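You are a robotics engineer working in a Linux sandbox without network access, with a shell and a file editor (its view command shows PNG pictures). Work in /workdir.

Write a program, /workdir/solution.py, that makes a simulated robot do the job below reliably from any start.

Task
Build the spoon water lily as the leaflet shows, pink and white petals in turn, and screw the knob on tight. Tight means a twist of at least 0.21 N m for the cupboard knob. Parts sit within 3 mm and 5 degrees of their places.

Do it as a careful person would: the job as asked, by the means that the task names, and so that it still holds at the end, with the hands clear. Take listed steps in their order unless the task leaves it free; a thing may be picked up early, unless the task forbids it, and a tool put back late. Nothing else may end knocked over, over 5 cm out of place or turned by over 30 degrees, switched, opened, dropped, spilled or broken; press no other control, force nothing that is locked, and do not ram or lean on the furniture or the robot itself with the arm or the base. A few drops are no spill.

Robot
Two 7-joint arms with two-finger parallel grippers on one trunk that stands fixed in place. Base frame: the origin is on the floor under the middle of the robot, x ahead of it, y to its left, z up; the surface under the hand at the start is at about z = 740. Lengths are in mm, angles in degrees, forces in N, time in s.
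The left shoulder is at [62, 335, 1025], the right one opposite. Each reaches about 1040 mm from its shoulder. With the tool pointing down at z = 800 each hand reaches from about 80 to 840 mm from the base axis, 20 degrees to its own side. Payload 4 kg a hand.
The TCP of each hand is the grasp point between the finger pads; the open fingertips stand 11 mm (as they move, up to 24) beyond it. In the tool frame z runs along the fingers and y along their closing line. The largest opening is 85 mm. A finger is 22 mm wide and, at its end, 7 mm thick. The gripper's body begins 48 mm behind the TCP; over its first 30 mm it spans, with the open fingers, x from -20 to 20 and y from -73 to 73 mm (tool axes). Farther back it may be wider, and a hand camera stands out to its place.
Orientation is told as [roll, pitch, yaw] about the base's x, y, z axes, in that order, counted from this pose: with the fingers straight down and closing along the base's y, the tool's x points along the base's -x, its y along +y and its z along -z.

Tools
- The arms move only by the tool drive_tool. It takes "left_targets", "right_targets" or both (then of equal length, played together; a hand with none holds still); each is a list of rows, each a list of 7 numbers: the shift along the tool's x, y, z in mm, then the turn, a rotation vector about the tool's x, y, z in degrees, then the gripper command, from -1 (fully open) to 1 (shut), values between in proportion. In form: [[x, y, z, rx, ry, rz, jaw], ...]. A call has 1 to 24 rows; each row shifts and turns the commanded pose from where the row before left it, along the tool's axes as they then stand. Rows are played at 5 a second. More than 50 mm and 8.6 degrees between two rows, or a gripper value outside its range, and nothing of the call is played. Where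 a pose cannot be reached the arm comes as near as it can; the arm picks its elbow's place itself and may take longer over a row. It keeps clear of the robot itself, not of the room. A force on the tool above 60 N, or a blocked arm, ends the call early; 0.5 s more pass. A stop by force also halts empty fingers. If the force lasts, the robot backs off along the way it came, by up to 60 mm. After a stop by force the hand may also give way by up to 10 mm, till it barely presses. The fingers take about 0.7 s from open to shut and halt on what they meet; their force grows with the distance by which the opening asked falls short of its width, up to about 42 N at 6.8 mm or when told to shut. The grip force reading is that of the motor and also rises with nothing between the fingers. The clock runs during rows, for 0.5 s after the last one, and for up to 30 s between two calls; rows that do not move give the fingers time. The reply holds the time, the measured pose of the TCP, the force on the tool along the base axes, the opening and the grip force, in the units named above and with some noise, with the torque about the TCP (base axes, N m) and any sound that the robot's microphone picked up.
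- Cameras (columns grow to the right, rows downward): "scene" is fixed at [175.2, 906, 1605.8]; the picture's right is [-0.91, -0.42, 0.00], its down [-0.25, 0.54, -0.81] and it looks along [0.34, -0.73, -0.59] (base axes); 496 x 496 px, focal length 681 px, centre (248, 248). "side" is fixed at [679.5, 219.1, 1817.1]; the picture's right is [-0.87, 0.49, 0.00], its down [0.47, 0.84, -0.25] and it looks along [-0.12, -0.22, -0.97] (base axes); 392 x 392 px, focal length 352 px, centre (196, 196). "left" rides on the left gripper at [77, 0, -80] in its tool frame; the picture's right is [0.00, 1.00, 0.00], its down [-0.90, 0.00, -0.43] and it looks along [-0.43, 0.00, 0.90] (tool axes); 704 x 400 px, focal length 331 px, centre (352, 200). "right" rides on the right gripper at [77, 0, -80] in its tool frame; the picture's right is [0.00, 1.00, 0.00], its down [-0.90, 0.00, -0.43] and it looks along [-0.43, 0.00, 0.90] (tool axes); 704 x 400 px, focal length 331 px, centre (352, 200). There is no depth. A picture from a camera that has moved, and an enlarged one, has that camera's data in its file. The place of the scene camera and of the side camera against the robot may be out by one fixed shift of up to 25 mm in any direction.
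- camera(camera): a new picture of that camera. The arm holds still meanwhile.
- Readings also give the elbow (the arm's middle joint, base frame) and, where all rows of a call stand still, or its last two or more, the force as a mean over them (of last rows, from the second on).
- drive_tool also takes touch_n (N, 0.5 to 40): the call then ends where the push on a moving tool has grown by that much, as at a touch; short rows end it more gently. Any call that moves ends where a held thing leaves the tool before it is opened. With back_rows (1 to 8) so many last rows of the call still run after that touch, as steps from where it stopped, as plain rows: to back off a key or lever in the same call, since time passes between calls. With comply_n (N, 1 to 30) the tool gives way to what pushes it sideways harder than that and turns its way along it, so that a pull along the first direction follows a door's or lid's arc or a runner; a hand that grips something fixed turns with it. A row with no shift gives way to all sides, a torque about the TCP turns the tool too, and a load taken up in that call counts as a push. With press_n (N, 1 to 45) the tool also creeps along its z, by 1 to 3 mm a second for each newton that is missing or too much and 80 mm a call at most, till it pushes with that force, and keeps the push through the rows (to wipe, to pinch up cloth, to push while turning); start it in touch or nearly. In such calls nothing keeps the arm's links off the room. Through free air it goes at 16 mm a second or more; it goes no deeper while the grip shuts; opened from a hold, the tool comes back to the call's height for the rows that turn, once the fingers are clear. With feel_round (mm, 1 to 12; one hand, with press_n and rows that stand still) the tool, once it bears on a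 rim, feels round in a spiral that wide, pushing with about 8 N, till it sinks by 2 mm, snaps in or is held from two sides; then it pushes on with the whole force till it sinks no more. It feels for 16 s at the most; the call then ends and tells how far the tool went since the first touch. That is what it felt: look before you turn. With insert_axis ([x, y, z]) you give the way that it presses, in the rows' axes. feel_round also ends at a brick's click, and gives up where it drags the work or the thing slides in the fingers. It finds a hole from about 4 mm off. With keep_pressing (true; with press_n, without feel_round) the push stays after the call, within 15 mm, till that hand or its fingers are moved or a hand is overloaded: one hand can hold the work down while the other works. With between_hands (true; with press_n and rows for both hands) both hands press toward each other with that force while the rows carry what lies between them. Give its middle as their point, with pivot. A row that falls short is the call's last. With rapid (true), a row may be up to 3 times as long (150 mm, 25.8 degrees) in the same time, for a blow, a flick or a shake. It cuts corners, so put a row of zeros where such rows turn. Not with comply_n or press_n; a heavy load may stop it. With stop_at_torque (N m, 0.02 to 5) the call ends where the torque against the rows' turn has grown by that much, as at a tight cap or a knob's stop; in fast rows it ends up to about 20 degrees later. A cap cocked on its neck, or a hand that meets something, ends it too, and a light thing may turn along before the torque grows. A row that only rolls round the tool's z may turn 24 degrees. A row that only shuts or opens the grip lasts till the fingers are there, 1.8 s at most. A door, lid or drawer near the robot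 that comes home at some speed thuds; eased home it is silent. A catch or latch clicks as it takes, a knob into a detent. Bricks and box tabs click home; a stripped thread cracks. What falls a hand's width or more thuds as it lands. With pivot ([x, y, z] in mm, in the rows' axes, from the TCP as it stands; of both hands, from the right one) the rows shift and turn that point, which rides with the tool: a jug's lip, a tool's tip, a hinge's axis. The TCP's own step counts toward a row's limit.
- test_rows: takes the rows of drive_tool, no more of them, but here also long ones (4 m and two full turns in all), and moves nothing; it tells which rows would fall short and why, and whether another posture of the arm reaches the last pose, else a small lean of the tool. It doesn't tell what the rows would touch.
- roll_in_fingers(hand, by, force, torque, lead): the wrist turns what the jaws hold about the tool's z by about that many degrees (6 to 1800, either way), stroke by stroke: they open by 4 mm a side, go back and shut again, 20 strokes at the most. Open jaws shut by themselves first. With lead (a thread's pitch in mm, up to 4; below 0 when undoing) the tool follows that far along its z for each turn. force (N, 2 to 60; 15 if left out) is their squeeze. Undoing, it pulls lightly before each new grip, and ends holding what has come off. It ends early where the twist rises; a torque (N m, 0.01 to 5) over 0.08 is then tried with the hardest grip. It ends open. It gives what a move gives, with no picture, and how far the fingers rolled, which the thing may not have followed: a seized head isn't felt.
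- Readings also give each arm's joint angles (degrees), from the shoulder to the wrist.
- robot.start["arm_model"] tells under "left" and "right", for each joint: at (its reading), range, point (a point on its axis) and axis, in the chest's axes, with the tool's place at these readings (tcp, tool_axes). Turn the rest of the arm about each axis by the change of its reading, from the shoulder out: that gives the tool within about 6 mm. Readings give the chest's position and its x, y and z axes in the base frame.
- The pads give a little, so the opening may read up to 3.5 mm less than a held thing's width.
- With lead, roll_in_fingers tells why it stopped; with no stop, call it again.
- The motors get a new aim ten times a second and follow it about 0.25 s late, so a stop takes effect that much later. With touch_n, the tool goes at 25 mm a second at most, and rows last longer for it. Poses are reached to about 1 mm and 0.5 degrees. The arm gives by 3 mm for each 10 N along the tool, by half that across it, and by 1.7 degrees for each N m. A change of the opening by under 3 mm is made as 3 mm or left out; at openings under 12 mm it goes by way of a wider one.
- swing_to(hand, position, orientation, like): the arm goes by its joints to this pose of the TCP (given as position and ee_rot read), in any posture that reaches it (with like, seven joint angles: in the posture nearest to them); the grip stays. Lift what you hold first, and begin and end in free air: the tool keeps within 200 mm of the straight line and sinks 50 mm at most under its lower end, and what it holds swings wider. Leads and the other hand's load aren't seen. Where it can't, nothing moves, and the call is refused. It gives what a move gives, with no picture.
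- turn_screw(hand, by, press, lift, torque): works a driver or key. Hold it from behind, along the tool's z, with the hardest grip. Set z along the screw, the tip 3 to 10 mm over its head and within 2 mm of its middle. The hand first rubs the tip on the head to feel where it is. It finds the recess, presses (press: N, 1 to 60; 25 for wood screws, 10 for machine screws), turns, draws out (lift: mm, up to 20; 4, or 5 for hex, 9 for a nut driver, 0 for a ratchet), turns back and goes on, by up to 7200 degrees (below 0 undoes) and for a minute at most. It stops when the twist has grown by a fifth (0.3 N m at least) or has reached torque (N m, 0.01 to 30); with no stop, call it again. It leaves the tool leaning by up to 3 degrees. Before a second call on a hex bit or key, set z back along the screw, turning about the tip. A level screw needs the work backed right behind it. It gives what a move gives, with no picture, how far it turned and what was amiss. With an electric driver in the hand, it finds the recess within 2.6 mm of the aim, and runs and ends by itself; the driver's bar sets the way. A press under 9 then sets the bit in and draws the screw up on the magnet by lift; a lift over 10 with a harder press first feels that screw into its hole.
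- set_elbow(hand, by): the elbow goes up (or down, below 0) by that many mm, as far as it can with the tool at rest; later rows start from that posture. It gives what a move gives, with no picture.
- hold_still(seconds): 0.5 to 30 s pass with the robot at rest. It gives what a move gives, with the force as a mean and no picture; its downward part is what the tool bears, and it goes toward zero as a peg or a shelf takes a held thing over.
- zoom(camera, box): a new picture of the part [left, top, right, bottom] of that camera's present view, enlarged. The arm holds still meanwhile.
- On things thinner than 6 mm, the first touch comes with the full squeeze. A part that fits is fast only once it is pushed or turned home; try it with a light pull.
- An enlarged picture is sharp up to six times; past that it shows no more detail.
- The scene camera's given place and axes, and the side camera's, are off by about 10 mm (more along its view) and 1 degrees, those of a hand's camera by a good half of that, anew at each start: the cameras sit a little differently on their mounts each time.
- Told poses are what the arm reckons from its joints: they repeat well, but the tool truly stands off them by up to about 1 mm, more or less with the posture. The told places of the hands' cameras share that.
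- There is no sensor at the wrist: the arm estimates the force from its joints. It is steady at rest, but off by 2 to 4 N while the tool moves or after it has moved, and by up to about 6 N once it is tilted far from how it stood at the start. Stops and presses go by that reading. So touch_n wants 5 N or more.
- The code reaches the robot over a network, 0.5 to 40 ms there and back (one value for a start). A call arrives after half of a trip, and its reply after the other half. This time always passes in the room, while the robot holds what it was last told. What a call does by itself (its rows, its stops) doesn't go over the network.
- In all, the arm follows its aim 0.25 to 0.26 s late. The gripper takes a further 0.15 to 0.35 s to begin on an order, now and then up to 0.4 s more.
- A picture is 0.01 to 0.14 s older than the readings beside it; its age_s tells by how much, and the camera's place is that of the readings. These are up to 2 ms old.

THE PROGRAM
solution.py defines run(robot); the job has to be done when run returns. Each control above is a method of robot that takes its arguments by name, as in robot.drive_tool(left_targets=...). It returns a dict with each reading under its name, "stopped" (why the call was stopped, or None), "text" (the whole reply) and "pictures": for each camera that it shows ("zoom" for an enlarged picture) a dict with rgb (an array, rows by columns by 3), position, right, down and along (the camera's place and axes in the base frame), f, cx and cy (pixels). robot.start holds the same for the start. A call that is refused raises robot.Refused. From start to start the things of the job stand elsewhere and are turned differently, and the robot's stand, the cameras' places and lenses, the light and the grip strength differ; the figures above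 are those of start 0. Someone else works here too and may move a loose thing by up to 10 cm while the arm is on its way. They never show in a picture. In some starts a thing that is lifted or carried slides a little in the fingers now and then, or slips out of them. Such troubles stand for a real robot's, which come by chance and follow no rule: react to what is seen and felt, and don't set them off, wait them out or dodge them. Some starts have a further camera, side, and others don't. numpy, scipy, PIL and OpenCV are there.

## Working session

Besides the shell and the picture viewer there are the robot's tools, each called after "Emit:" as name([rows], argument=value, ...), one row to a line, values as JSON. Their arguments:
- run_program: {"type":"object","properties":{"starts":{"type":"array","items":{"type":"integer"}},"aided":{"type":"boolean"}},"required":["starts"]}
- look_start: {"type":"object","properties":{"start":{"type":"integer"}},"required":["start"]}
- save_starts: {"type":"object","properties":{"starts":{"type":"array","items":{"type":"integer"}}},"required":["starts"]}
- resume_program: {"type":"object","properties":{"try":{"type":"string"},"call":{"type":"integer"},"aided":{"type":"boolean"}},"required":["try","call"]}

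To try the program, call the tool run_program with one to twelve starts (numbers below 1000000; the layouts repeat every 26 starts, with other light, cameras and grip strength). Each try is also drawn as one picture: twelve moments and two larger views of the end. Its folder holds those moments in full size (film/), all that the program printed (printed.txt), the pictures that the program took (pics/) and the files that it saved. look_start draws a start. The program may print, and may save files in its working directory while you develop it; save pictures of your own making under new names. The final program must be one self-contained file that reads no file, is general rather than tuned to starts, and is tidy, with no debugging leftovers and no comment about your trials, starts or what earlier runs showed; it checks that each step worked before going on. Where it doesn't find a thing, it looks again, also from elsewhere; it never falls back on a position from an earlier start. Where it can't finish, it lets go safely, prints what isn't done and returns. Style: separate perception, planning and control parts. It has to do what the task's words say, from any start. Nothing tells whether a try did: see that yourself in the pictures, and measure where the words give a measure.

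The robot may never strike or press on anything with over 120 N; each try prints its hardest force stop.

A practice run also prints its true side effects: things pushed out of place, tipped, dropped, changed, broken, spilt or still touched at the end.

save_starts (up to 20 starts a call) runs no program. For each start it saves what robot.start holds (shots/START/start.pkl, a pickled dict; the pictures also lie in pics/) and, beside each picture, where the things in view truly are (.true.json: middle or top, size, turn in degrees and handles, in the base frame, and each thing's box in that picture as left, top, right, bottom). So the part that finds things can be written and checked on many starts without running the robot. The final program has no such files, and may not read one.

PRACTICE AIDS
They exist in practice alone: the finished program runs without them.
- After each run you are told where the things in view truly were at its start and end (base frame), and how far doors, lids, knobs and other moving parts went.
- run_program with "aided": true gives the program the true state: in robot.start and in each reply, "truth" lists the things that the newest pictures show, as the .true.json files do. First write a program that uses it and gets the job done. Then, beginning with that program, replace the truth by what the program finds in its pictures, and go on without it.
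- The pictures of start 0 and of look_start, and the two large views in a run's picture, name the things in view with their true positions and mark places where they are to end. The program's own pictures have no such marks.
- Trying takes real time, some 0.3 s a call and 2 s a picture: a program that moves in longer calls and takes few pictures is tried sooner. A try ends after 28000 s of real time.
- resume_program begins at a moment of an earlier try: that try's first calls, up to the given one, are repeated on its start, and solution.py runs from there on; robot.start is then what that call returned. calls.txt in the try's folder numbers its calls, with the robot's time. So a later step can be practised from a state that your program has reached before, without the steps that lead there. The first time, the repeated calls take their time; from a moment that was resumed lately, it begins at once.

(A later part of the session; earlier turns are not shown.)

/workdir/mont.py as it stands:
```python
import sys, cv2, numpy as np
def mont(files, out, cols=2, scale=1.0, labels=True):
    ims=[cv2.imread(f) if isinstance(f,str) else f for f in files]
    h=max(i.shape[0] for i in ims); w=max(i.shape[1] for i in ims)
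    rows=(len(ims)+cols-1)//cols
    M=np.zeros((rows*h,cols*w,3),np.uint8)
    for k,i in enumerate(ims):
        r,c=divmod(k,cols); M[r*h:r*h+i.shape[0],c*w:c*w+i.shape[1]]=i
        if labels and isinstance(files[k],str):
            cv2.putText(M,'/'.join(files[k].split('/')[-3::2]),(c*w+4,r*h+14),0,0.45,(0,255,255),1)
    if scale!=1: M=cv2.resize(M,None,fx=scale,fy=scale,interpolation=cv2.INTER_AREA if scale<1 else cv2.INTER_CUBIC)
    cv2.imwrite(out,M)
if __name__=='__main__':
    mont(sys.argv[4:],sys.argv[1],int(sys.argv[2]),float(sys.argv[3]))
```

```bash
cd /workdir && cat src/h_skills.py
```

```text
# ======================================================================================
# Control: getting about and looking round
# ======================================================================================

class Mover:
    """Moves one hand at a time over the table; the other one waits at its side."""

    # for each hand: y of the camera, and y of the middle of its picture
    STATIONS = {"right": ((-390, -465), (-220, -240), (-40, -40)), "left": ((470, 520), (280, 295), (100, 100))}
    # height, yaw, and the angles aside and up at which a thing shows
    ORBIT = ((245, 90, 0, 0), (245, 80, 28, 12), (420, 0, 0, 15), (245, 0, 28, 12), (245, 0, -28, 12),
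             (245, -75, 0, 15))

    def __init__(self, robot):
        readings = dict(robot.start)
        self.hands = {name: Hand(robot, name, readings) for name in PARKED}
        self.world, self.hand = World(), self.hands["left"]
        self.planner = Planner(self.world, {name: hand.arm for name, hand in self.hands.items()})

    def router(self):
        body = hand_points(round(self.hand.opening), True)
        if self.world.held:
            body = np.vstack([body, self.world.held.points])
        return Router(self.hand.arm, body, self.planner.heights())

    def rise(self):
        """Lifts the hand to cruising height."""
        top = self.router().overhead([self.hand.pose])
        self.hand.move(top[0] if top else raised(self.hand.pose, 60))

    def travel(self, *path):
        """Brings the hand to cruising height over the beginning of a path."""
        self.rise()
        router = self.router()
        top = router.overhead(path)
        postures = top and router.swings(self.hand.posture, top[1])
        expect(postures, "the arm finds no way there")
        for posture in postures[:-1]:
            self.hand.swing(posture)
        self.hand.swing(postures[-1], top[0])

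    def lower(self, tool):
        self.hand.move(tool, pace=10, touch_n=14)

    def go_to_best(self, tools, costs=0.0):
        """Goes to the best of some poses in the free air; returns whether it reaches any."""
        tool = self.router().nearest(tools, self.hand.posture, costs)
        if tool is not None:
            self.travel(tool)
        return tool is not None

    def park(self):
        place_at_side = shift(PARKED[self.hand.name])
        if np.linalg.norm((place_at_side - self.hand.pose)[:3, 3]) > 10:
            tools = [place_at_side @ turn(Z, yaw) @ TOOL_DOWN for yaw in (90 * self.hand.side, 180)]
            expect(self.go_to_best(tools), "the hand can't be parked")

    def use(self, name):
        if name != self.hand.name:
            self.park()
            self.hand = self.hands[name]

    def station_view(self, y, middle):
        camera = camera_pose([520, y, TABLE + 410], [600, middle, TABLE], self.hand.side * Y)
        self.travel(camera @ inverse(CAMERA_MOUNT))
        return self.hand.look_sharply()

    def calibrate(self):
        """Measures where the camera sits on the hand, by looking at one thing with the wrist turned many ways."""
        def awkwardness(thing):
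            return (np.linalg.norm(thing.centre[:2] - [540, 200 * self.hand.side]) / 800 - thing.score
                    + sum(same_place(thing, other) for other in tried) + (tilt_of(thing.pose) > 90))

        tried = []
        for station in self.STATIONS[self.hand.name][1:] * 2:
            view = self.station_view(*station)
            found = [thing for thing, _ in sightings(view, ["pink spoon", "teaspoon", "large hub", "small hub"], [])]
            if found:
                tried.append(min(found, key=awkwardness))
                if self.calibrate_on(tried[-1]):
                    return
        raise Setback(f"the {self.hand.name} camera could not be calibrated")

    def calibrate_on(self, thing):
        hand, marks, miss = self.hand, [], np.inf
        for height, yaw, aside, up in self.ORBIT:
            if self.go_to_best([looking_down(thing.centre, height, hand.side * yaw - 90, hand.side * aside, up)]):
                view = hand.look(thing.points, 25)
                guesses = [shift(offset) @ thing.pose for offset in corners((-10, 0, 10), (-10, 0, 10), [0])]
                fit = best_fit(thing.solid, guesses, [view], [8, 8, 8, 2, 2, 4], (3, 1.5, 0.8, 0.4, 0.3))
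                if fit.score > FOUND:
                    seen = inverse(view.camera) @ fit.pose
                    marks.append((view.tool, place(seen, centre_of(thing.kind))))
                    hand.mount, miss = fit_mount(marks)
                    thing.pose = view.tool @ hand.mount @ seen
        if len(marks) < len(self.ORBIT) - 1 or miss > 0.7:
            hand.mount = CAMERA_MOUNT
        return hand.mount is not CAMERA_MOUNT

    def survey(self):
        views = []
        for name, stations in self.STATIONS.items():
            self.use(name)
            self.rise()
            self.hand.grip(WIDEST)
            if self.hand.mount is CAMERA_MOUNT:
                self.calibrate()
            views += [self.station_view(*station) for station in stations]
        self.world.survey(views)

    def view_over(self, point, height=290.0, side=None):
        """A sharp view of a point from about straight above, or from a side; None if there is none."""
        self.rise()
        if not self.world.held:
            self.hand.grip(WIDEST)
        inward = unit((self.hand.arm.shoulder - point) * [1, 1, 0])
        top = point + height * Z + (0 if side is None else place(turn(Z, side), 0.45 * height * X))
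        options = list(itertools.product((0, 60, 120, 200), range(0, 360, 45)))
        tools = [camera_pose(top + back * inward, point, turn(Z, yaw)[:3, 0]) @ turn(X, -10) @ inverse(CAMERA_MOUNT)
                 for back, yaw in options]
        return self.hand.look_sharply() if self.go_to_best(tools, np.array(options)[:, 0] / 200) else None

    def look_over(self, point, height=290.0, sides=(90, -90)):
        """Brings what is known of a place up to date, with the hand on its side of the table."""
        if not self.world.held and point[1] * self.hand.side < -150:
            self.use("left" if point[1] > 0 else "right")
        views = [self.view_over(point, height, side) for side in sides]
        if any(views):
            self.world.review([view for view in views if view])

    def load(self):
        """The held thing as something that may stand before the lens."""
        held = self.world.held
        return [(held.solid, self.hand.pose @ held.pose)] if held else []

    def find_lily(self):
        for side in (None, 180, 90, -90):
            view = self.view_over(self.world.crown.centre, 330, side)
            if view and self.world.follow_lily([view], self.load()):
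                return
        raise Setback("the lily is nowhere to be seen")


# ======================================================================================
# Control: taking parts, building them in and putting them down
# ======================================================================================

class Handler(Mover):
    HOVER, NEAR = 35.0, 13.0
    TIGHT = 0.21                # N m

    def __init__(self, robot):
        super().__init__(robot)
        self.grasp = None
        self.firm = False       # whether the present hold is good for building the thing in
        self.gripped = None     # how the held thing sat in the fingers when it last slid or was taken
        self.aim = None         # the tool's pose for the grasp or the seat at hand
        self.lost_at = None     # where a thing was last known to be
        self.twist = 0.0        # what the knob has been tightened with

    def obstacles(self, *without):
        """All that may hide something from the camera at present."""
        return as_obstacles(self.world.others(*without)) + ([] if self.world.held in without else self.load())

    def lose(self, thing, why):
        self.lost_at = thing.centre
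        self.world.loose.remove(thing)
        raise Setback(f"the {thing.kind} {why}")

    def reach_for(self, pick):
        """Brings the fingertips to just before a thing."""
        self.use(pick.hand)
        hand, world, thing, grasp = self.hand, self.world, pick.thing, pick.grasp
        planned, self.aim = self.planner.pick_cost(hand.name, thing, grasp), thing.pose @ grasp.tool
        self.rise()
        hand.grip(grasp.opening)
        self.travel(raised(thing.pose @ grasp.tool, self.HOVER), thing.pose @ grasp.tool)
        self.lost_at = thing.centre
        world.review([hand.look()])
        expect(thing in world.loose, f"the {thing.kind} is no longer where it was")
        self.close_in(thing, grasp)
        expect(self.planner.pick_cost(hand.name, thing, grasp) < max(planned + 1, Planner.DETOUR),
               f"there is less room round the {thing.kind} than it seemed")
        hand.settle(grasp.backed(thing.pose @ grasp.tool, 8), fingertip(grasp.width) * Z)

    def seize(self, pick):
        self.reach_for(pick)
        hand, thing, grasp = self.hand, pick.thing, pick.grasp
        hand.line(thing.pose @ grasp.tool, pace=2, still=1, touch_n=7)
        if np.linalg.norm((hand.pose - thing.pose @ grasp.tool)[:3, 3]) > 2.5:
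            self.lose(thing, "can't be reached: the fingers met something")
        hand.grip(0)
        if not -6 < hand.opening - grasp.width < 2.5 or hand.opening < 1.5:
            hand.grip(grasp.opening)
            hand.move(grasp.backed(hand.pose, self.NEAR))
            self.lose(thing, "is not between the fingers as it should be")
        self.world.loose.remove(thing)

    def take(self, pick):
        self.seize(pick)
        self.grasp, self.firm, self.gripped = pick.grasp, pick.grasp.firm, inverse(self.hand.pose) @ pick.thing.pose
        self.world.held, self.lost_at = Thing(pick.thing.kind, self.gripped), None
        self.hand.move(raised(self.hand.pose, self.HOVER), pace=15)
        self.aim = None
        self.check_hold()

    def drag(self, pick):
        """Pulls a thing over the table: the stand by its rod, a spoon with the shut fingers' tips on its bowl."""
        if pick.thing.kind == "stand":
            self.seize(pick)
            self.hand.line(shift(pick.pull) @ self.hand.pose, pace=3, still=2)
            self.hand.grip(pick.grasp.opening)
        else:
            self.reach_for(pick)
            self.hand.line(raised(pick.thing.pose @ pick.grasp.tool, -16), pace=2, touch_n=6)
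            self.world.loose.remove(pick.thing)
            self.hand.line(shift(pick.pull) @ self.hand.pose, pace=4, press_n=6, insert_axis=self.hand.downward)
        self.lost_at = pick.thing.centre + pick.pull
        self.hand.move(raised(self.hand.pose, 2 * self.HOVER if pick.grasp.width else self.HOVER), pace=10)

    def close_in(self, thing, grasp):
        """Comes down to just before a thing, measuring it on the way."""
        self.lower(raised(grasp.backed(thing.pose @ grasp.tool, self.NEAR), self.HOVER - self.NEAR))
        views = [self.hand.look(thing.points, 10)]
        seen = refit_lying(thing, views[0], views, (2, 1, 0.5, 0.3), self.world.others(thing))
        if seen.score < FOUND:
            self.lose(thing, "is no longer where it was")
        if "spoon" in thing.kind and gap_between(thing, seen.pose) > 8 and (
                grasp.width or np.linalg.norm(seen.centre - thing.centre) > 6):
            thing.pose = seen.pose
            raise Setback(f"the {thing.kind} lies otherwise than it seemed")
        if not grasp.width:
            thing.pose = shift(seen.centre - thing.centre) @ thing.pose
            return self.lower(grasp.backed(thing.pose @ grasp.tool, self.NEAR))
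        thing.pose = seen.pose if "spoon" in thing.kind else shift((seen.pose - thing.pose)[:3, 3]) @ thing.pose
        self.lower(grasp.backed(thing.pose @ grasp.tool, self.NEAR))
        views.append(self.hand.look(thing.points))
        if fit_solid(thing.solid, thing.pose, views[1:], lying_slack(thing.kind, 1), (1, 0.5),
                     self.obstacles(thing)).score < 0.35:
            self.lose(thing, "is no longer where it was")
        thing.pose = fit_solid(thing.solid, thing.pose, views, lying_slack(thing.kind, 1.5), (1.5, 0.7, 0.4, 0.3),
                               self.obstacles(thing)).pose

    def check_hold(self):
        """Measures how the held thing sits in the fingers. If it has slid and little of it shows,
        the hold is no longer trusted."""
        hand, held = self.hand, self.world.held
        views, others = [hand.look(place(hand.pose, held.points), 8)], self.obstacles(held)
        expect(self.is_holding(), f"the {held.kind} has slipped out")
        slack, blurs = [1, 1, 1, 3, 3, 3] if "spoon" in held.kind else [2, 2, 2, 3, 4, 3], (2, 1, 0.5, 0.3)
        fit = fit_solid(held.solid, hand.pose @ self.gripped, views, slack, blurs, others)
        if fit.score < 0.6:
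            tips = shift(0, 0, fingertip(self.grasp.width) - 3)
            guesses = [hand.pose @ shift(x, 0, z) @ tips @ turn(Y, angle) @ inverse(tips) @ self.gripped
                       for x, z, angle in itertools.product((-5, 0, 5), (-5, 0, 5), range(-24, 25, 12))]
            other = best_fit(held.solid, guesses, views, [2, 2, 2, 3, 4, 3], blurs, others)
            fit = other if other.score > fit.score + 0.15 and other.count > 0.75 * fit.count else fit
        held.pose = inverse(hand.pose) @ fit.pose
        slid = gap_between(held, self.gripped)
        if fit.score < 0.45 or (slid > 5 and fit.count < 60):
            self.firm = False
        elif slid > 2.5 and fit.count >= 60:
            self.gripped = held.pose

    def is_holding(self):
        return self.hand.opening > max(self.grasp.width - 7, 1.0)

    def tool_for(self, seat, height=0.0):
        return raised(seat.pose, height) @ inverse(self.world.held.pose)

    def height_over(self, seat):
        return (self.hand.pose @ self.world.held.pose - seat.pose)[2, 3]

    def choose_seat(self, seats):
        return self.planner.best_seat(self.hand.name, self.world.held, self.grasp.width, seats)

    def let_go(self, rise):
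        """Opens the fingers and backs away; returns the thing at the place where it was left."""
        hand, thing = self.hand, Thing(self.world.held.kind, self.hand.pose @ self.world.held.pose)
        hand.grip(max(self.grasp.width + 6, 14))
        self.world.held, self.lost_at = None, thing.centre
        hand.move(self.grasp.backed(hand.pose, self.NEAR), pace=5)
        hand.move(raised(hand.pose, rise - self.NEAR), pace=15)
        return thing

    def put_down(self, wanted):
        """Lays the held thing on a free spot, so that it can be taken anew for a wanted seat."""
        kind = self.world.held.kind
        seat = next(filter(None, map(self.choose_seat, self.planner.resting_seats(kind, wanted))), None)
        expect(seat, f"there is no place to put the {kind} down")
        self.travel(self.tool_for(seat, seat.rise), self.tool_for(seat))
        self.lower(self.tool_for(seat, seat.rise))
        self.check_hold()
        if not self.hand.line(self.tool_for(seat, 10), pace=5, touch_n=10):
            self.hand.line(self.tool_for(seat, 0.3), pace=2, still=1, touch_n=6)
        self.let_go(self.HOVER)

    def peek(self, seat):
        """Looks past the held thing at the place where it is to go in."""
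        hand, base, router = self.hand, seat.base, self.router()
        top = router.overhead([self.tool_for(seat, seat.rise), self.tool_for(seat)])
        expect(top, "the arm finds no way to the lily")
        mouth = place(seat.pose, ring(5, seat.entry, 8))
        body = place(base.pose, base.solid.pieces[0].points[::3]) + 3 * Z
        offsets = np.vstack([np.zeros(3), *(ring(radius, 0, 8) for radius in (30, 55, 80))])
        costs = []
        for offset in offsets:
            view = hand.view_from(hand.lens, shift(offset) @ top[0])
            others = [(self.world.held.solid, view.tool @ self.world.held.pose)]
            costs.append(np.linalg.norm(offset) / 150 - 2 * view.shows(body, others, 3).mean()
                         - 2 * view.shows(mouth, others + as_obstacles(self.world.built("large hub", "small hub")), -0.5).mean())
        expect(self.go_to_best([shift(offset) @ top[0] for offset in offsets], np.array(costs)),
               "the arm finds no way to the lily")
        view = hand.look(base.points, 10)
        self.measure_base(base, [view], 3.0)

    def measure_base(self, base, views, doubt):
        slack = doubt * np.array([1, 1, 0.3, 0.05, 0.05, 1.5])
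        fit = fit_solid(base.solid, base.pose, views, slack, (doubt, 1, 0.5, 0.3), self.obstacles(base))
        if fit.score < 0.45:
            self.find_lily()
            raise Setback(f"the {base.kind} is not where it was")
        self.world.move_lily(base, fit.pose)

    def seat_now(self, slots):
        """The best seat for the held part, rather in one of these slots."""
        seats = seats_for(self.world.held.kind, self.world)
        for seat in seats:
            seat.cost = 0.0 if seat.slot in slots else 3.0
        return self.choose_seat(seats)

    def build_in(self, wanted):
        """Puts the held part into the lily; returns whether it can be brought there as it is held."""
        slots = [seat.slot for seat in wanted]
        seat = self.seat_now(slots)
        if seat:
            self.peek(seat)
            self.check_hold()
            seat = self.seat_now([seat.slot])
        if not seat or not self.firm or (self.world.held.kind == "knob" and not self.holds_squarely()):
            return False
        self.aim = self.tool_for(seat)
        self.approach(seat)
        seat = self.insert(seat)
        if self.world.held.kind == "knob":
            seat = self.screw_on(seat)
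        self.confirm(self.let_go(self.HOVER), seat)
        return True

    def holds_squarely(self):
        """Whether the held part's axis is that of the tool."""
        pose = self.world.held.pose
        return abs(pose[0, 3]) < 1.5 and abs(pose[0, 2]) < np.sin(np.radians(4))

    def approach(self, seat):
        hover = self.tool_for(seat, seat.rise)
        top = self.router().overhead([hover, self.tool_for(seat)])
        expect(top, "the arm finds no way to the lily")
        if np.linalg.norm(rotation_vector(inverse(self.hand.pose) @ top[0])) < 15:
            self.hand.move(top[0], pace=20)
        else:
            self.travel(hover, self.tool_for(seat))
        self.lower(hover)

    def insert(self, seat):
        """Brings the held part down into its seat; returns that seat as last measured."""
        hand, held, base = self.hand, self.world.held, seat.base
        for attempt in range(3):
            self.check_hold()
            expect(self.firm, f"the {held.kind} has slid in the fingers")
            if seat.slot is not None:
                self.measure_base(base, [hand.look(base.points)], 1.0)
                seat = slot_seat(base, seat.slot)
            hand.move(self.tool_for(seat, seat.entry + 3), pace=10, touch_n=10)
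            hand.settle(self.tool_for(seat, seat.entry + 3), held.pose[:3, 3])
            hand.line(self.tool_for(seat, -4), pace=3, touch_n=7)
            expect(self.is_holding(), f"the {held.kind} has slipped out")
            if attempt and self.height_over(seat) > 1.5:
                hand.play([[0] * 6] * 5, press_n=8, feel_round=3, insert_axis=hand.downward)
            if self.height_over(seat) < 1.5:
                return seat
            hand.move(raised(hand.pose, seat.rise - self.height_over(seat)), pace=8)
        self.firm = False
        raise Setback(f"the {held.kind} does not go in")

    def confirm(self, thing, seat):
        """Checks that a part has stayed in its seat, if need be from other sides as well."""
        turns, enough = (0, 15, 30) if thing.kind == "knob" else (0,), 0.68 if "spoon" in thing.kind else FOUND
        views = [self.hand.look(thing.points)]
        for side in (None, 90, -90):
            fit = best_fit(thing.solid, [seat.pose @ turn(Z, angle) for angle in turns], views[-2:],
                           [1.5, 1.5, 1.5, 2, 3, 3 * len(turns)], (2, 1, 0.5, 0.3), self.obstacles())
            off = inverse(seat.pose) @ fit.pose
            if fit.score > enough and np.linalg.norm(off[:3, 3]) < 3 and tilt_of(off) < 6:
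                thing.pose = fit.pose if seat.slot is not None else seat.pose @ turn(Z, heading(off[:, 0]))
                self.world.lily.append(thing)
                self.aim = self.lost_at = None
                return
            views.append(self.view_over(thing.centre, 220, side) or views[-1])
        if fit.score > enough and thing.kind != "knob":
            self.world.loose.append(Thing(thing.kind, fit.pose))
        raise Setback(f"the {thing.kind} does not sit in its place")

    def screw_on(self, seat):
        """Turns the knob down till it is tight; returns the seat that it should then be in."""
        hand, square = self.hand, self.hand.pose
        for _ in range(3):
            for _ in range(5):
                if hand.roll(by=1800, force=15, torque=0.3, lead=1.0):
                    break
            rolled = rotation_vector(inverse(square) @ hand.pose)[2]
            hand.move(hand.pose @ turn(Z, -45 * np.ceil(rolled / 45) - 12))
            self.twist = self.tighten()
            if self.twist > self.TIGHT + 0.07:
                break
        return Seat(raised(seat.pose, -KNOB_TRAVEL), 0.0)

    def tighten(self):
        """Turns the knob on in small steps with the hardest grip; returns the twist that it then bears.
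        The wrist's reading is rough, so it is averaged and set against that of the same steps in the free air."""
        def step():
            hand.play([[0, 0, 0, 0, 0, 1.5]] + [[0] * 6] * 3)
            return hand.twist

        hand = self.hand
        free = np.mean([step() for _ in range(8)])
        hand.grip(0)
        expect(self.is_holding(), "the knob has come off")
        twists = []
        while len(twists) < 6 or (np.mean(twists[-6:]) < self.TIGHT + 0.09 and len(twists) < 26):
            twists.append(free - step())
        hand.grip(self.grasp.opening)
        return np.mean(twists[-6:])
```

```bash
cd /workdir && ls runs/034_start35/fit_12[6-9]* runs/034_start36/fit_15[1-4]* runs/034_start39/fit_13[3-6]*; for s in 31 32 34; do tail -8 runs/034_start$s/log.txt | cut -c1-200; done; python mont.py v/m.png 3 0.7 runs/034_start35/fit_1299* runs/034_start36/fit_1545* runs/034_start39/fit_1361* $(ls runs/034_start31/fit_*confirm* | tail -1)  $(ls runs/034_start32/fit_*confirm* | tail -1) $(ls runs/034_start34/fit_*confirm* | tail -1)
```

```text
runs/034_start35/fit_1299_confirm_FAIL.jpg
runs/034_start36/fit_1545_confirm_FAIL.jpg
runs/034_start39/fit_1361_confirm_FAIL.jpg
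[1449 1977s]    call roll_in_fingers {} stopped: None {'fingers rolled': 800.0, 'strokes': 5} [675.3, 0.4, 882.4] [0.1, 1.1, 0.9] 46.0 [-0.27, 0.05, 0.11]
[1450 2038s]    call roll_in_fingers {} stopped: None {'fingers rolled': 720.0, 'strokes': 5} [675.6, 1.4, 880.5] [0.3, -0.3, 0.6] 46.7 [0.09, -0.01, 0.2]
[1451 2100s]    call roll_in_fingers {} stopped: the twist at the wrist rose to the torque asked for {'fingers rolled': 655.0, 'strokes': 6} [674.4, 0.4, 880.0] [0.8, 1.0, 0.9] 46.7 [-0.02, 0.22, 0.22
[1468 2191s]    tighten 0.385 d=[ 0.07 -0.21 -0.3 ] r=[-0.1 -0.  21.1]  
[1471 2194s]    let_go [676.   -0.3 847.1] yaw-97.0 tilt1.2  
[1473 2195s]    confirm d=[-0.27  0.12  0.79] r=[-1.2 -0.5 13.5] score 0.60 n132 
[1473 2195s] PRINT The lily is built, and its knob is tightened with about 0.39 N m.
[1476 2202s] END cpu 166
[1317 1798s]    call roll_in_fingers {} stopped: None {'hardest press of base, trunk or arm so far': '46 N', 'fingers rolled': 810.0, 'strokes': 6} [621.3, 75.2, 882.0] [1.6, 0.6, -1.1] 47.2 [-0.15, 0
[1318 1862s]    call roll_in_fingers {} stopped: None {'hardest press of base, trunk or arm so far': '46 N', 'fingers rolled': 720.0, 'strokes': 5} [622.5, 74.9, 881.3] [1.0, 0.5, 0.0] 47.2 [-0.04, 0.
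[1319 1924s]    call roll_in_fingers {} stopped: the twist at the wrist rose to the torque asked for {'hardest press of base, trunk or arm so far': '46 N', 'fingers rolled': 630.0, 'strokes': 6} [621.
[1337 2017s]    tighten 0.315 d=[-0.22  0.02 -0.5 ] r=[ 0.2 -0.2 22.7]  
[1340 2020s]    let_go [622.2  74.9 846.9] yaw19.6 tilt1.9  
[1342 2021s]    confirm d=[ 0.32 -0.66  1.05] r=[ 0.9  0.3 12.2] score 0.52 n121 
[1342 2021s] PRINT The lily is built, and its knob is tightened with about 0.31 N m.
[1344 2026s] END cpu 141
[1260 1841s]    call roll_in_fingers {} stopped: the twist at the wrist rose to the torque asked for {'fingers rolled': 656.0, 'strokes': 6} [612.9, 19.4, 872.7] [0.0, -0.1, -0.4] 45.6 [-0.2, -0.01, 0
[1297 1960s]    tighten 0.228 d=[-0.47  0.13  2.23] r=[ 0.1 -0.2 51.1]  
[1298 1960s]    call roll_in_fingers {} stopped: the twist at the wrist rose to the torque asked for {'fingers rolled': 0.0, 'strokes': 2} [613.1, 19.3, 872.1] [-0.3, 1.1, -1.0] 45.6 [-0.24, -0.15, 0.
[1315 1994s]    tighten 0.307 d=[ 0.06  0.07 -0.4 ] r=[ 0.1 -0.3 20.9]  
[1318 1997s]    let_go [611.4  20.  838.8] yaw-5.7 tilt1.3  
[1320 1998s]    confirm d=[-0.56  1.    0.77] r=[ 1.1  1.  -4.1] score 0.71 n128 
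[1320 1998s] PRINT The lily is built, and its knob is tightened with about 0.31 N m.
[1322 2006s] END cpu 140
```

View /workdir/v/m.png

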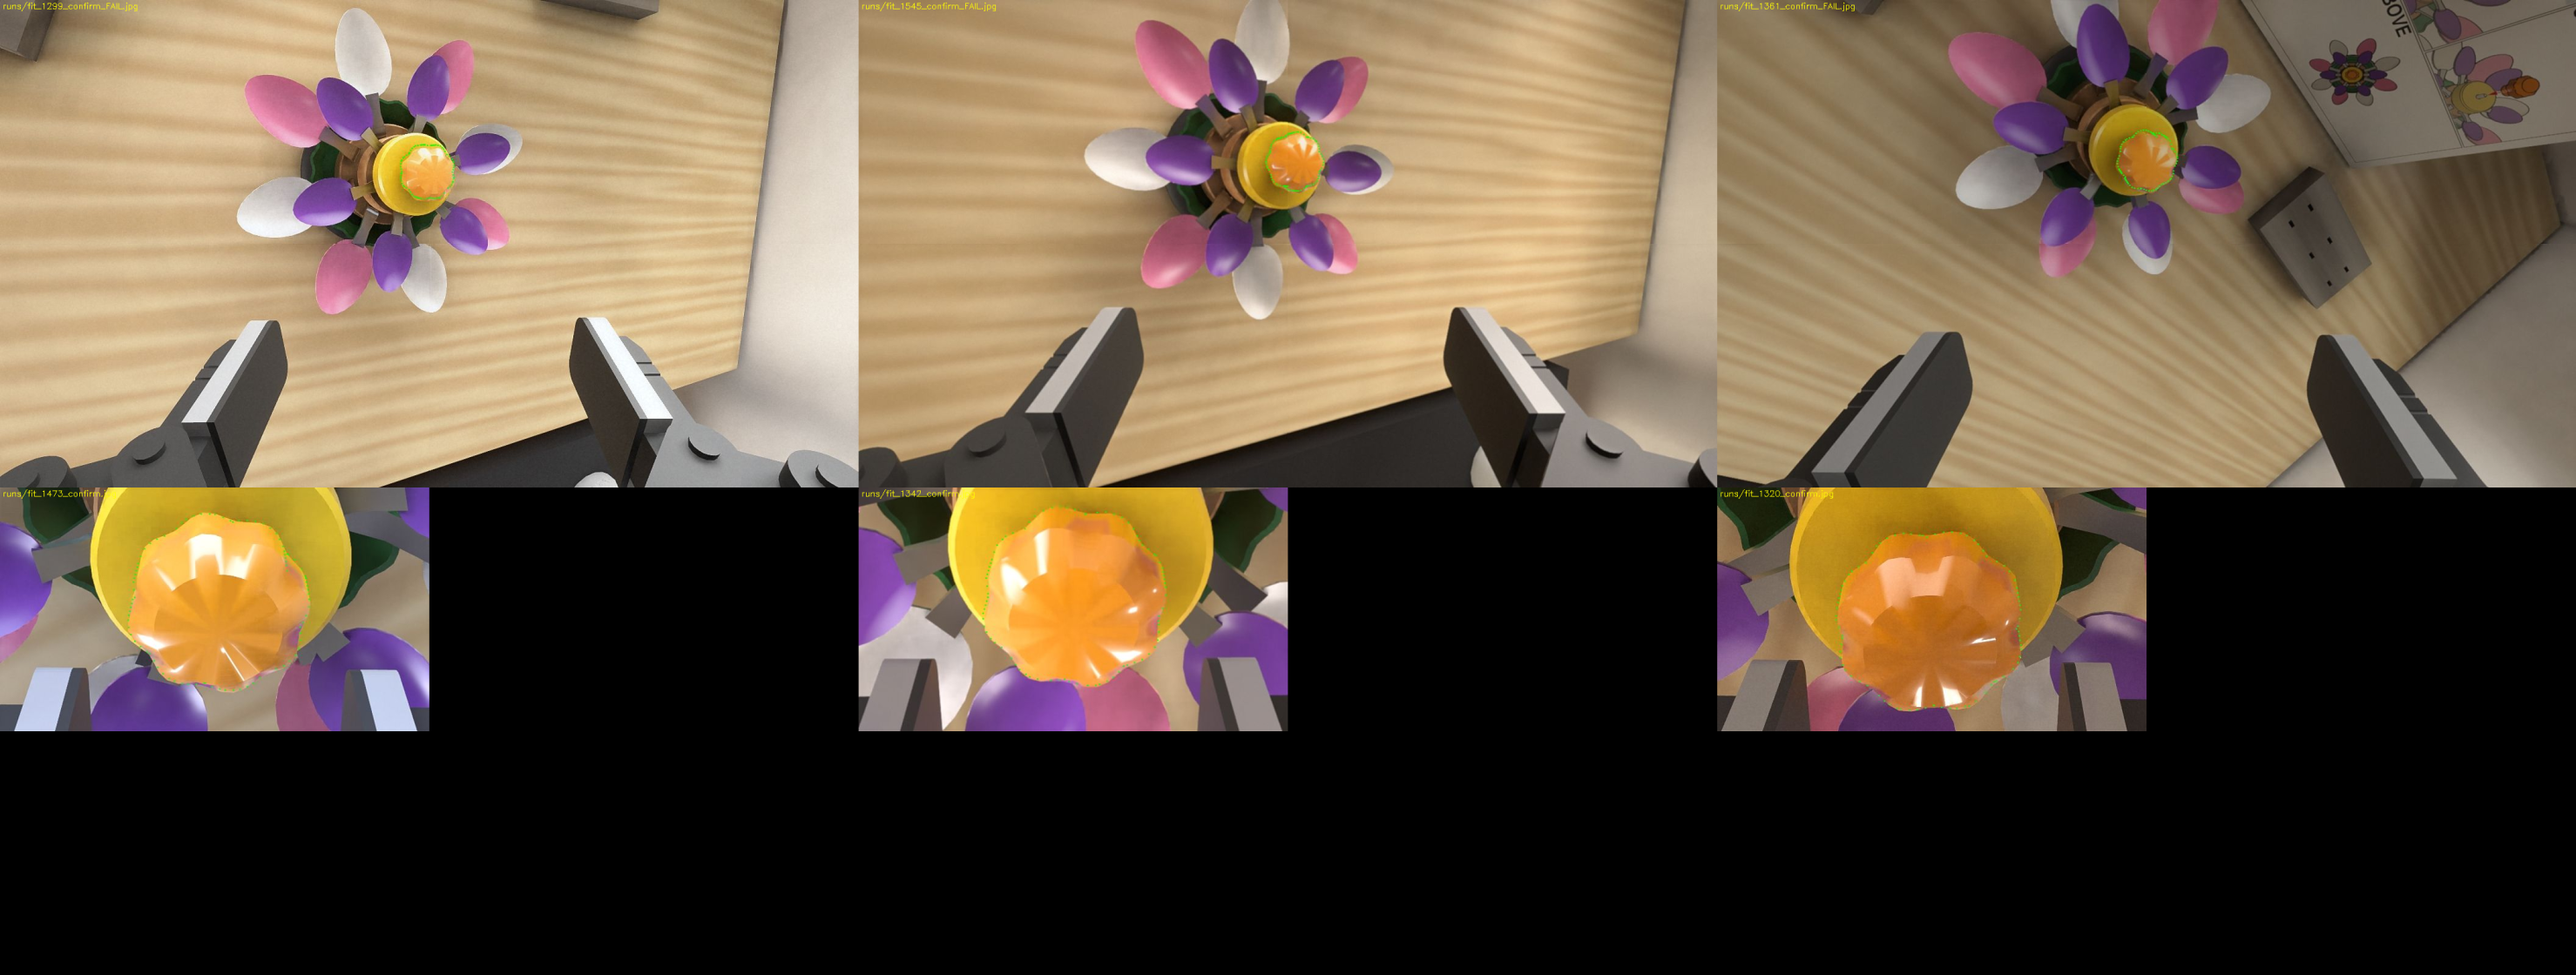

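```bash
cd /workdir && ls runs/034_start36 | grep -v "^fit\|^state" ; sed -n 1400,1412p runs/034_start36/calls.txt | cut -c1-400; cat src/g_hand.py
```

```text
calls.txt
film
film.png
log.txt
pics
printed.txt
solution.py
1400 1913.2 s drive_tool
1401 1914.3 s drive_tool
1402 1915.6 s drive_tool
1403 1978.9 s roll_in_fingers
1404 2040.0 s roll_in_fingers
1405 2109.1 s roll_in_fingers
1406 2110.0 s drive_tool
1407 2111.3 s drive_tool
1408 2112.7 s drive_tool
1409 2114.0 s drive_tool
1410 2115.3 s drive_tool
1411 2116.6 s drive_tool
1412 2117.9 s drive_tool


# ======================================================================================
# Control: one hand's moves, grip and camera
# ======================================================================================

class Setback(Exception):
    """A step has not worked; the job may go on after a new look."""


def expect(condition, otherwise):
    if not condition:
        raise Setback(otherwise)


class Hand:
    """One arm of the robot, as it last reported itself."""

    def __init__(self, robot, name, readings):
        self.robot, self.name, self.readings = robot, name, readings
        self.arm = Arm(robot.start, name)
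        self.mount, self.side = CAMERA_MOUNT, np.sign(PARKED[name][1])
        self.jaw = 1 - 2 * min(self.opening / WIDEST, 1)
        self.lens = robot.start["pictures"][name]

    def reading(self, what):
        return self.readings[f"{self.name}_{what}"]

    @property
    def pose(self):
        return pose_from_reading(self.reading("position"), self.reading("ee_rot"))

    @property
    def posture(self):
        return np.array(self.reading("joint angles"))

    @property
    def opening(self):
        return float(self.reading("width"))

    @property
    def force(self):
        return np.array(self.reading("force"))

    @property
    def twist(self):
        """The torque that the tool bears about its own axis."""
        return float(self.pose[:3, 2] @ self.reading("ft_torque"))

    @property
    def downward(self):
        """Straight down, in the tool's axes."""
        return (-self.pose[2, :3]).tolist()

    def call(self, control, **arguments):
        reply = getattr(self.robot, control)(**arguments)
        self.readings.update(reply)
        return reply

    def play(self, rows, **options):
        """Plays rows of six numbers with the present grip; returns why they were stopped, if so."""
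        rows = [[*map(float, row), self.jaw] for row in rows]
        for first in range(0, len(rows), 24):
            reply = self.call("drive_tool", **{f"{self.name}_targets": rows[first:first + 24]}, **options)
            if reply["stopped"]:
                return reply["stopped"]
        return None

    def line(self, target, pace=30.0, still=0, **options):
        """Moves the tool straight to a pose, by at most pace mm a row, then rests some rows."""
        way = inverse(self.pose) @ target
        count = int(max(np.linalg.norm(way[:3, 3]) / pace, np.linalg.norm(rotation_vector(way)) / 7)) + 1
        stations = [blend(np.eye(4), way, k / count) for k in range(count + 1)]
        steps = [inverse(a) @ b for a, b in zip(stations, stations[1:])]
        return self.play([[*step[:3, 3], *rotation_vector(step)] for step in steps] + [[0] * 6] * still, **options)

    def settle(self, target, point=(0, 0, 0), tolerance=0.4):
        """Corrects the tool's pose till a point that rides on it is where the target puts it."""
        for _ in range(5):
            miss = np.linalg.norm(place(self.pose, point) - place(target, point))
            if miss < tolerance and np.linalg.norm(rotation_vector(inverse(self.pose) @ target)) < 0.6:
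                break
            self.line(blend(self.pose, target, 1.0 if miss > 2 else 0.75), pace=10, still=2)

    def move(self, target, **options):
        """A straight move that should meet nothing."""
        if np.linalg.norm(target - self.pose) > 0.05:
            stopped = self.line(target, **options)
            expect(not stopped, f"a move was stopped: {stopped}")

    def swing(self, posture, target=None, halvings=3):
        """Goes by the joints to a posture, in shorter swings if need be."""
        target = self.arm.forward(posture[None])[0][0] if target is None else target
        position, orientation = reading_from_pose(target)
        try:
            stopped = self.call("swing_to", hand=self.name, position=position, orientation=orientation,
                                like=posture.tolist())["stopped"]
            expect(not stopped, f"a swing was stopped: {stopped}")
        except self.robot.Refused as refusal:
            expect(halvings, f"a swing was refused: {refusal}")
            self.swing((self.posture + posture) / 2, None, halvings - 1)
            self.swing(posture, target, halvings - 1)

    def rest(self, seconds=0.5):
        self.call("hold_still", seconds=seconds)

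    def grip(self, opening):
        jaw = float(np.clip(1 - 2 * opening / WIDEST, -1, 1))
        if jaw != self.jaw:
            self.jaw = jaw
            self.play([[0] * 6])

    def roll(self, **arguments):
        """Turns what is between the fingers stroke by stroke; returns why that stopped, if so."""
        stopped = self.call("roll_in_fingers", hand=self.name, **arguments)["stopped"]
        self.jaw = 1 - 2 * self.opening / WIDEST
        return stopped

    def view_from(self, picture, tool=None):
        return View(picture, self.pose if tool is None else tool, self.mount, fingers_solid(round(self.opening)))

    def look(self, points=None, margin=6.0):
        """A picture of the hand's camera, enlarged on the given points with a margin in mm."""
        self.rest()
        whole = self.view_from(self.lens)
        if points is not None:
            pixels = np.clip(whole.project(points), 0, whole.size)
            span = np.ptp(pixels, axis=0) + 2 * margin * whole.scale_at(np.mean(points, axis=0))
            size = whole.size * max((span / whole.size).max(), 1 / 6)
            if size[0] < 0.9 * whole.size[0]:
                first = np.clip((pixels.min(0) + pixels.max(0) - size) / 2, 0, whole.size - size)
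                box = [*first.tolist(), *(first + size).tolist()]
                return self.view_from(self.robot.zoom(camera=self.name, box=box)["pictures"]["zoom"])
        return self.view_from(self.robot.camera(camera=self.name)["pictures"][self.name])

    def look_sharply(self):
        """The whole picture of the hand's camera, put together from enlarged quarters."""
        self.rest()
        picture = self.robot.camera(camera=self.name)["pictures"][self.name]
        height, width = np.array(picture["rgb"].shape[:2]) // 2
        boxes = [np.array([left, top, left + width, top + height]).tolist() for top in (0, height) for left in (0, width)]
        tiles = [self.robot.zoom(camera=self.name, box=box)["pictures"]["zoom"] for box in boxes]
        return self.view_from(sharpened(picture, tiles))
```

```bash
cd /workdir && cat src/b_models.py src/f_route.py; head -5 runs/034_start29/log.txt | cut -c1-250
```

```text
# ======================================================================================
# Shapes of the parts and of the hand
# ======================================================================================

def lathe(profile, tag=None, count=32, crease=170.0):
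    return Convex(np.vstack([ring(radius, z, count) for radius, z in profile]), tag, crease)


def slot_mark(pose, width):
    """The mouth of a slot whose long side runs along the y axis of the pose."""
    return Mark(place(pose, np.array([[-1, -1, 0], [1, -1, 0], [1, 1, 0], [-1, 1, 0]]) * [1.8, width / 2, 0]))


class Hub(Solid):
    """A wooden disc with a ring of slots and a boss. The origin is in its bottom face."""

    FACE = 20.0

    def __init__(self, radius, boss, height, slots, slot_radius, slot_width):
        self.height, self.boss = height, boss
        self.slots = [turn(Z, 360 / slots * k) @ shift(slot_radius, 0, self.FACE) for k in range(slots)]
        super().__init__(
            [lathe([(radius - 1, 0), (radius, 1), (radius, self.FACE - 1), (radius - 1, self.FACE)], "wood"),
             lathe([(boss, 1), (boss, height - 1), (boss - 1, height)], "wood")],
            [slot_mark(slot, slot_width) for slot in self.slots] + [Mark(ring(3.5, height, 24))])


class Spoon(Solid):
    """A spoon as it stands in a slot: the origin is the tang's tip, z runs up the tang and
    the bowl lies toward +x."""

    RISE, THICK = 13.5, 2.8

    def __init__(self, colour, width, bend, stem, waist, bowl):
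        (waist_at, waist_width), (bowl_at, length, breadth, depth, proud) = waist, bowl
        self.colour, self.width, self.bend, self.bowl_size = colour, width, bend, (length, breadth)
        self.stem = shift(0, 0, bend) @ turn(Y, -self.RISE)
        self.bowl = self.stem @ shift(bowl_at + length / 2, 0, proud)
        wide, thick = [-width / 2, width / 2], [-self.THICK / 2, self.THICK / 2]
        narrow = [-waist_width / 2, waist_width / 2]
        tang = np.vstack([corners([-0.5, 0.5], [1.6 - width / 2, width / 2 - 1.6], [0]),
                          corners(thick, wide, [2.7, bend - 1.0]),
                          place(self.stem, corners([0.8, 1.4], wide, thick[1:]))])
        root = np.vstack([corners([1.1], wide, thick), corners([waist_at + 0.2], narrow, thick)])
        neck = np.vstack([corners([stem], wide, thick), corners([waist_at - 0.2], narrow, thick)])
        egg = ring(1, 0, 28)
        egg[:, 1] *= 1 - 0.15 * egg[:, 0]
        egg *= [length / 2, breadth / 2, 0]
        shell = [egg] + [egg * share - [0, 0, 1.5 + depth * (1 - share ** 2)] for share in (1, 0.75, 0.4)]
        super().__init__([Convex(tang, "steel"), Convex(place(self.stem, root), "steel"),
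                          Convex(place(self.stem, neck), "steel"),
                          Convex(place(self.bowl, np.vstack(shell)), colour)])


def rack_solid(length, columns, pitch, slot_width):
    places = [shift(x, (k - (columns - 1) / 2) * pitch, RACK_HEIGHT) for k in range(columns) for x in (-12, 12)]
    block = corners([-40, 40], [-length / 2, length / 2], [0, RACK_HEIGHT])
    return Solid([Convex(block, "grey")], [slot_mark(pose, slot_width) for pose in places])


def tin_solid():
    """A fluted wall round a floor with a hole."""
    rim = ring(1, TIN_HEIGHT, 160)
    rim[:, :2] *= 56.0 + 1.1 * np.cos(np.linspace(0, 40 * np.pi, 160, endpoint=False))[:, None]
    stave = [(r, side * r * 0.268, z) for r, z in ((42, 0), (43, 0), (52, 15.3), (53, 15.3)) for side in (-1, 1)]
    wall = [Convex(place(turn(Z, angle), stave)) for angle in range(0, 360, 30)]
    marks = [Mark(rim, "green"), Mark(ring(43.2, TIN_FLOOR, 48), "plain"), Mark(ring(3.5, TIN_FLOOR, 24), "plain")]
    return Solid(wall + [lathe([(43, 0), (43, TIN_FLOOR - 0.2)], count=12)], marks)


def knob_solid():
    """Eight lobes on a short foot."""
    profile = [(7.6, 6), (16.1, 11.8), (16.2, 19.5), (11.6, 24.8), (2, KNOB_HEIGHT)]
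    bar = np.vstack([ring(radius, z, 24) * [1, 0.62, 1] for radius, z in profile])
    return Solid([Convex(place(turn(Z, angle), bar), "orange", 170) for angle in range(0, 180, 45)]
                 + [lathe([(9, 0), (9, 1.6), (6.5, 6.5)], "orange")])


def leaflet_solid():
    """A leaning board on a prop. The origin is under the middle of its lower edge."""
    board = place(shift(0, 0, 9) @ turn(Y, 31), corners([0, 2], [-210, 210], [0, 297]))
    prop = np.vstack([board + [3, 0, -2], corners([5, 190], [-210, 210], [0, 7])]) * [1, 0.995, 1]
    return Solid([Convex(board, "paper", 170), Convex(prop)])


TABLE = 740.0
ROOM = np.array([[100.0, -900.0], [1100.0, 900.0]])
ROD_TOP, STAND_SEAT, RACK_HEIGHT = 111.0, 22.0, 22.5
TIN_FLOOR, TIN_HEIGHT, DISC_HEIGHT, KNOB_HEIGHT = 2.0, 16.0, 12.3, 26.0

SOUP_SPOON = dict(width=10.0, bend=20.0, stem=28.6, waist=(15.5, 7.1), bowl=(25.5, 55.8, 37.6, 7.5, 1.0))
SHAPES = {
    "stand": Solid([lathe([(59.7, 0), (59.7, 10.5), (56.4, 13)], "black", 48), lathe([(25, 2), (25, STAND_SEAT)]),
                    lathe([(3, 5), (3, ROD_TOP - 1.2), (1.8, ROD_TOP)], "steel", 12)]),
    "tin": tin_solid(),
    "large hub": Hub(38.0, 15.0, 32.0, 8, 30.0, 11.0),
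    "small hub": Hub(28.0, 12.0, 43.0, 6, 20.0, 9.0),
    "disc": Solid([lathe([(26, 0), (26, DISC_HEIGHT - 1.1), (24.9, DISC_HEIGHT)], "yellow", 48)],
                  [Mark(ring(3.5, DISC_HEIGHT, 24), "plain")]),
    "knob": knob_solid(),
    "pink spoon": Spoon("pink", **SOUP_SPOON),
    "white spoon": Spoon("white", **SOUP_SPOON),
    "teaspoon": Spoon("purple", 8.0, 19.3, 20.9, (11.8, 5.6), (18.0, 41.5, 27.9, 5.3, 0.7)),
    "long rack": rack_solid(230, 4, 60, 11),
    "short rack": rack_solid(146, 3, 52, 9),
    "leaflet": leaflet_solid(),
    "finished lily": Solid([lathe([(112, 0), (112, 70), (26, 130)])]),
}

CAMERA_MOUNT = shift(77, 0, -80) @ turn(Y, -25.4) @ turn(Z, 90)
WIDEST = 85.0


def fingertip(opening):
    """How far the fingertips stand beyond the TCP; they swing forward as they close."""
    return float(np.sqrt(57.5 ** 2 - (opening / 2 - 5.6) ** 2) - 33.0)


def prism(half_depth, outline):
    return np.array([(x, y, z) for x in (-half_depth, half_depth) for y, z in outline], float)


@functools.cache
def fingers_solid(opening):
    inner, tip = opening / 2, fingertip(opening)
    swing = opening / WIDEST
    one_side = [corners([-11, 11], [inner, inner + 7], [tip - 38, tip]),
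                prism(8, [(inner + 6, tip - 7), (inner + 10, tip - 7), (inner + 13, tip - 15),
                          (inner + 13, tip - 40), (inner + 6, tip - 40)]),
                prism(15, [(inner + 1, tip - 38), (inner + 14, tip - 36), (inner + 33, tip - 41),
                           (65 + 5 * swing, -58 - 25 * swing), (58 + 5 * swing, -72 - 21 * swing), (30, -88)]),
                prism(20, [(inner + 2, tip - 50), (inner + 13, tip - 44), (20, -84), (7, -78)])]
    return Solid([Convex(points * [1, side, 1]) for points in one_side for side in (-1, 1)])


HAND_BODY = Solid([
    Convex(prism(15, [(-17, -48), (17, -48), (-42, -80), (42, -80), (-36, -97), (36, -97)])),
    lathe([(40, -96), (40, -260)], count=12), lathe([(45, -250), (62, -290), (62, -330), (45, -360)], count=12),
    Convex(corners([-56, -30], [-17, 17], [-119, -78])),
    Convex(place(CAMERA_MOUNT, corners([-20, 20], [-15, 15], [-29, -3]))),
    Convex(np.vstack([corners([35], [-8, 8], [-125, -113]), corners([72], [-8, 8], [-109, -97])])),
    Convex(corners([30, 81], [-46, 46], [-161, -135]))])


# ======================================================================================
# Planning: ways through the free air
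# ======================================================================================

def camera_pose(eye, target, top):
    """Looking from the eye at the target, with the picture's top toward that side."""
    along = unit(np.array(target, float) - eye)
    right = unit(np.cross(along, top))
    return frame(np.c_[right, np.cross(along, right), along], eye)


def looking_down(point, height, yaw, aside=0.0, up=15.0):
    """The tool's pose with its camera straight over a point, which shows off the picture's middle."""
    return shift(point + height * Z) @ turn(Z, yaw) @ turn(X, 180 - up) @ turn(Y, aside) @ inverse(CAMERA_MOUNT)


class Router:
    """Ways for one hand. Its body is given by points in the tool's frame, a held thing's included."""

    CRUISE = TABLE + 135
    LIFT = np.array([0, -1.0, 0, 0, 0, 0, 0])
    FOLD = np.array([0, -1.0, 0, 1.5, 0, -0.5, 0])
    LONGEST_SWING = np.array([45, 45, 45, 45, 45, 45, 150])

    def __init__(self, arm, body, heights):
        self.arm, self.body, self.heights = arm, body, heights

    def line_is_free(self, first, last, margin):
        count = int(np.linalg.norm((last - first)[:3, 3]) / 8) + 1
        return all(self.heights.clears(place(blend(first, last, k / count), self.body), margin)
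                   for k in range(1, count + 1))

    def overhead(self, path):
        """The pose at cruising height that leads straight to a path, and the posture there; or None."""
        tool = path[0]
        rise = max(self.CRUISE - place(tool, self.body)[:, 2].min(), 0)
        inward = unit((self.arm.shoulder - tool[:3, 3]) * [1, 1, 0])
        tops = [shift(share * rise * (Z + slant * inward)) @ tool
                for share, slant in ((1, 0), (1, 0.2), (1, 0.5), (0.6, 0), (0.6, 0.5), (0.3, 0))]
        postures, strain = self.arm.postures_along([[top, *path] for top in tops])
        for k in np.argsort(strain + 0.5 * np.arange(len(tops))):
            if np.isfinite(strain[k]) and (k == 0 or self.line_is_free(tool, tops[k], Heights.TIGHT)):
                return tops[k], postures[k, 0]
        return None

    def swing_is_free(self, postures, margin):
        between = np.vstack([np.linspace(a, b, int(np.abs(b - a).max() / 2) + 2)
                             for a, b in zip(postures, postures[1:])])
        tools, joints, _, _ = self.arm.forward(between)
        bodies = self.body @ tools[:, :3, :3].transpose(0, 2, 1) + tools[:, None, :3, 3]
        if margin == Heights.NONE:
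            bodies = bodies[:, self.heights.clears(bodies[0, :, None], margin)]
        floor = min(self.CRUISE, *bodies[[0, -1], :, 2].min(1)) - 12
        return (bodies[..., 2].min() > floor and self.heights.clears(bodies, margin).all()
                and self.heights.clears(forearm_points(joints), margin).all())

    def swings(self, first, last):
        """The postures through which the arm gets from one posture to another; or None."""
        detours = [[]] + [[first + size * way, last + size * way]
                          for size in (6, 12, 20, 30) for way in (self.LIFT, self.FOLD)]
        for margin, detour in itertools.product((Heights.WIDE, Heights.ROOMY, Heights.NONE), detours):
            postures = [first, *detour, last]
            if all((self.arm.room(posture) > -4).all() for posture in detour) and self.swing_is_free(postures, margin):
                return [posture for a, b in zip(postures, postures[1:])
                        for posture in np.linspace(a, b, int((np.abs(b - a) / self.LONGEST_SWING).max()) + 2)[1:]]
        return None

    def nearest(self, tools, posture, costs=0.0):
        """Of some poses in the free air the best one that the arm reaches, weighing in the way there; or None."""
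        postures, strain = self.arm.postures_along(np.array(tools)[:, None])
        costs = costs + strain / 3 + np.nan_to_num(np.abs(postures[:, 0] - posture).max(1)) / 400
        for k in np.argsort(costs):
            if np.isfinite(costs[k]) and self.heights.clears(place(tools[k], self.body), Heights.ROOMY):
                return tools[k]
        return None
[0 0s] PRINT Trying again: the arm finds no way there.
[0 0s]    at left [135. -36.  76.  92.  35.  96. 122.] [ 400.  227. 1097.] open 85.2
[1 2s] PRINT Trying again: the arm finds no way there.
[1 2s]    at left [135. -36.  76.  92.  35.  96. 122.] [ 400.  227. 1097.] open 85.2
[2 3s] PRINT Trying again: the arm finds no way there.
```

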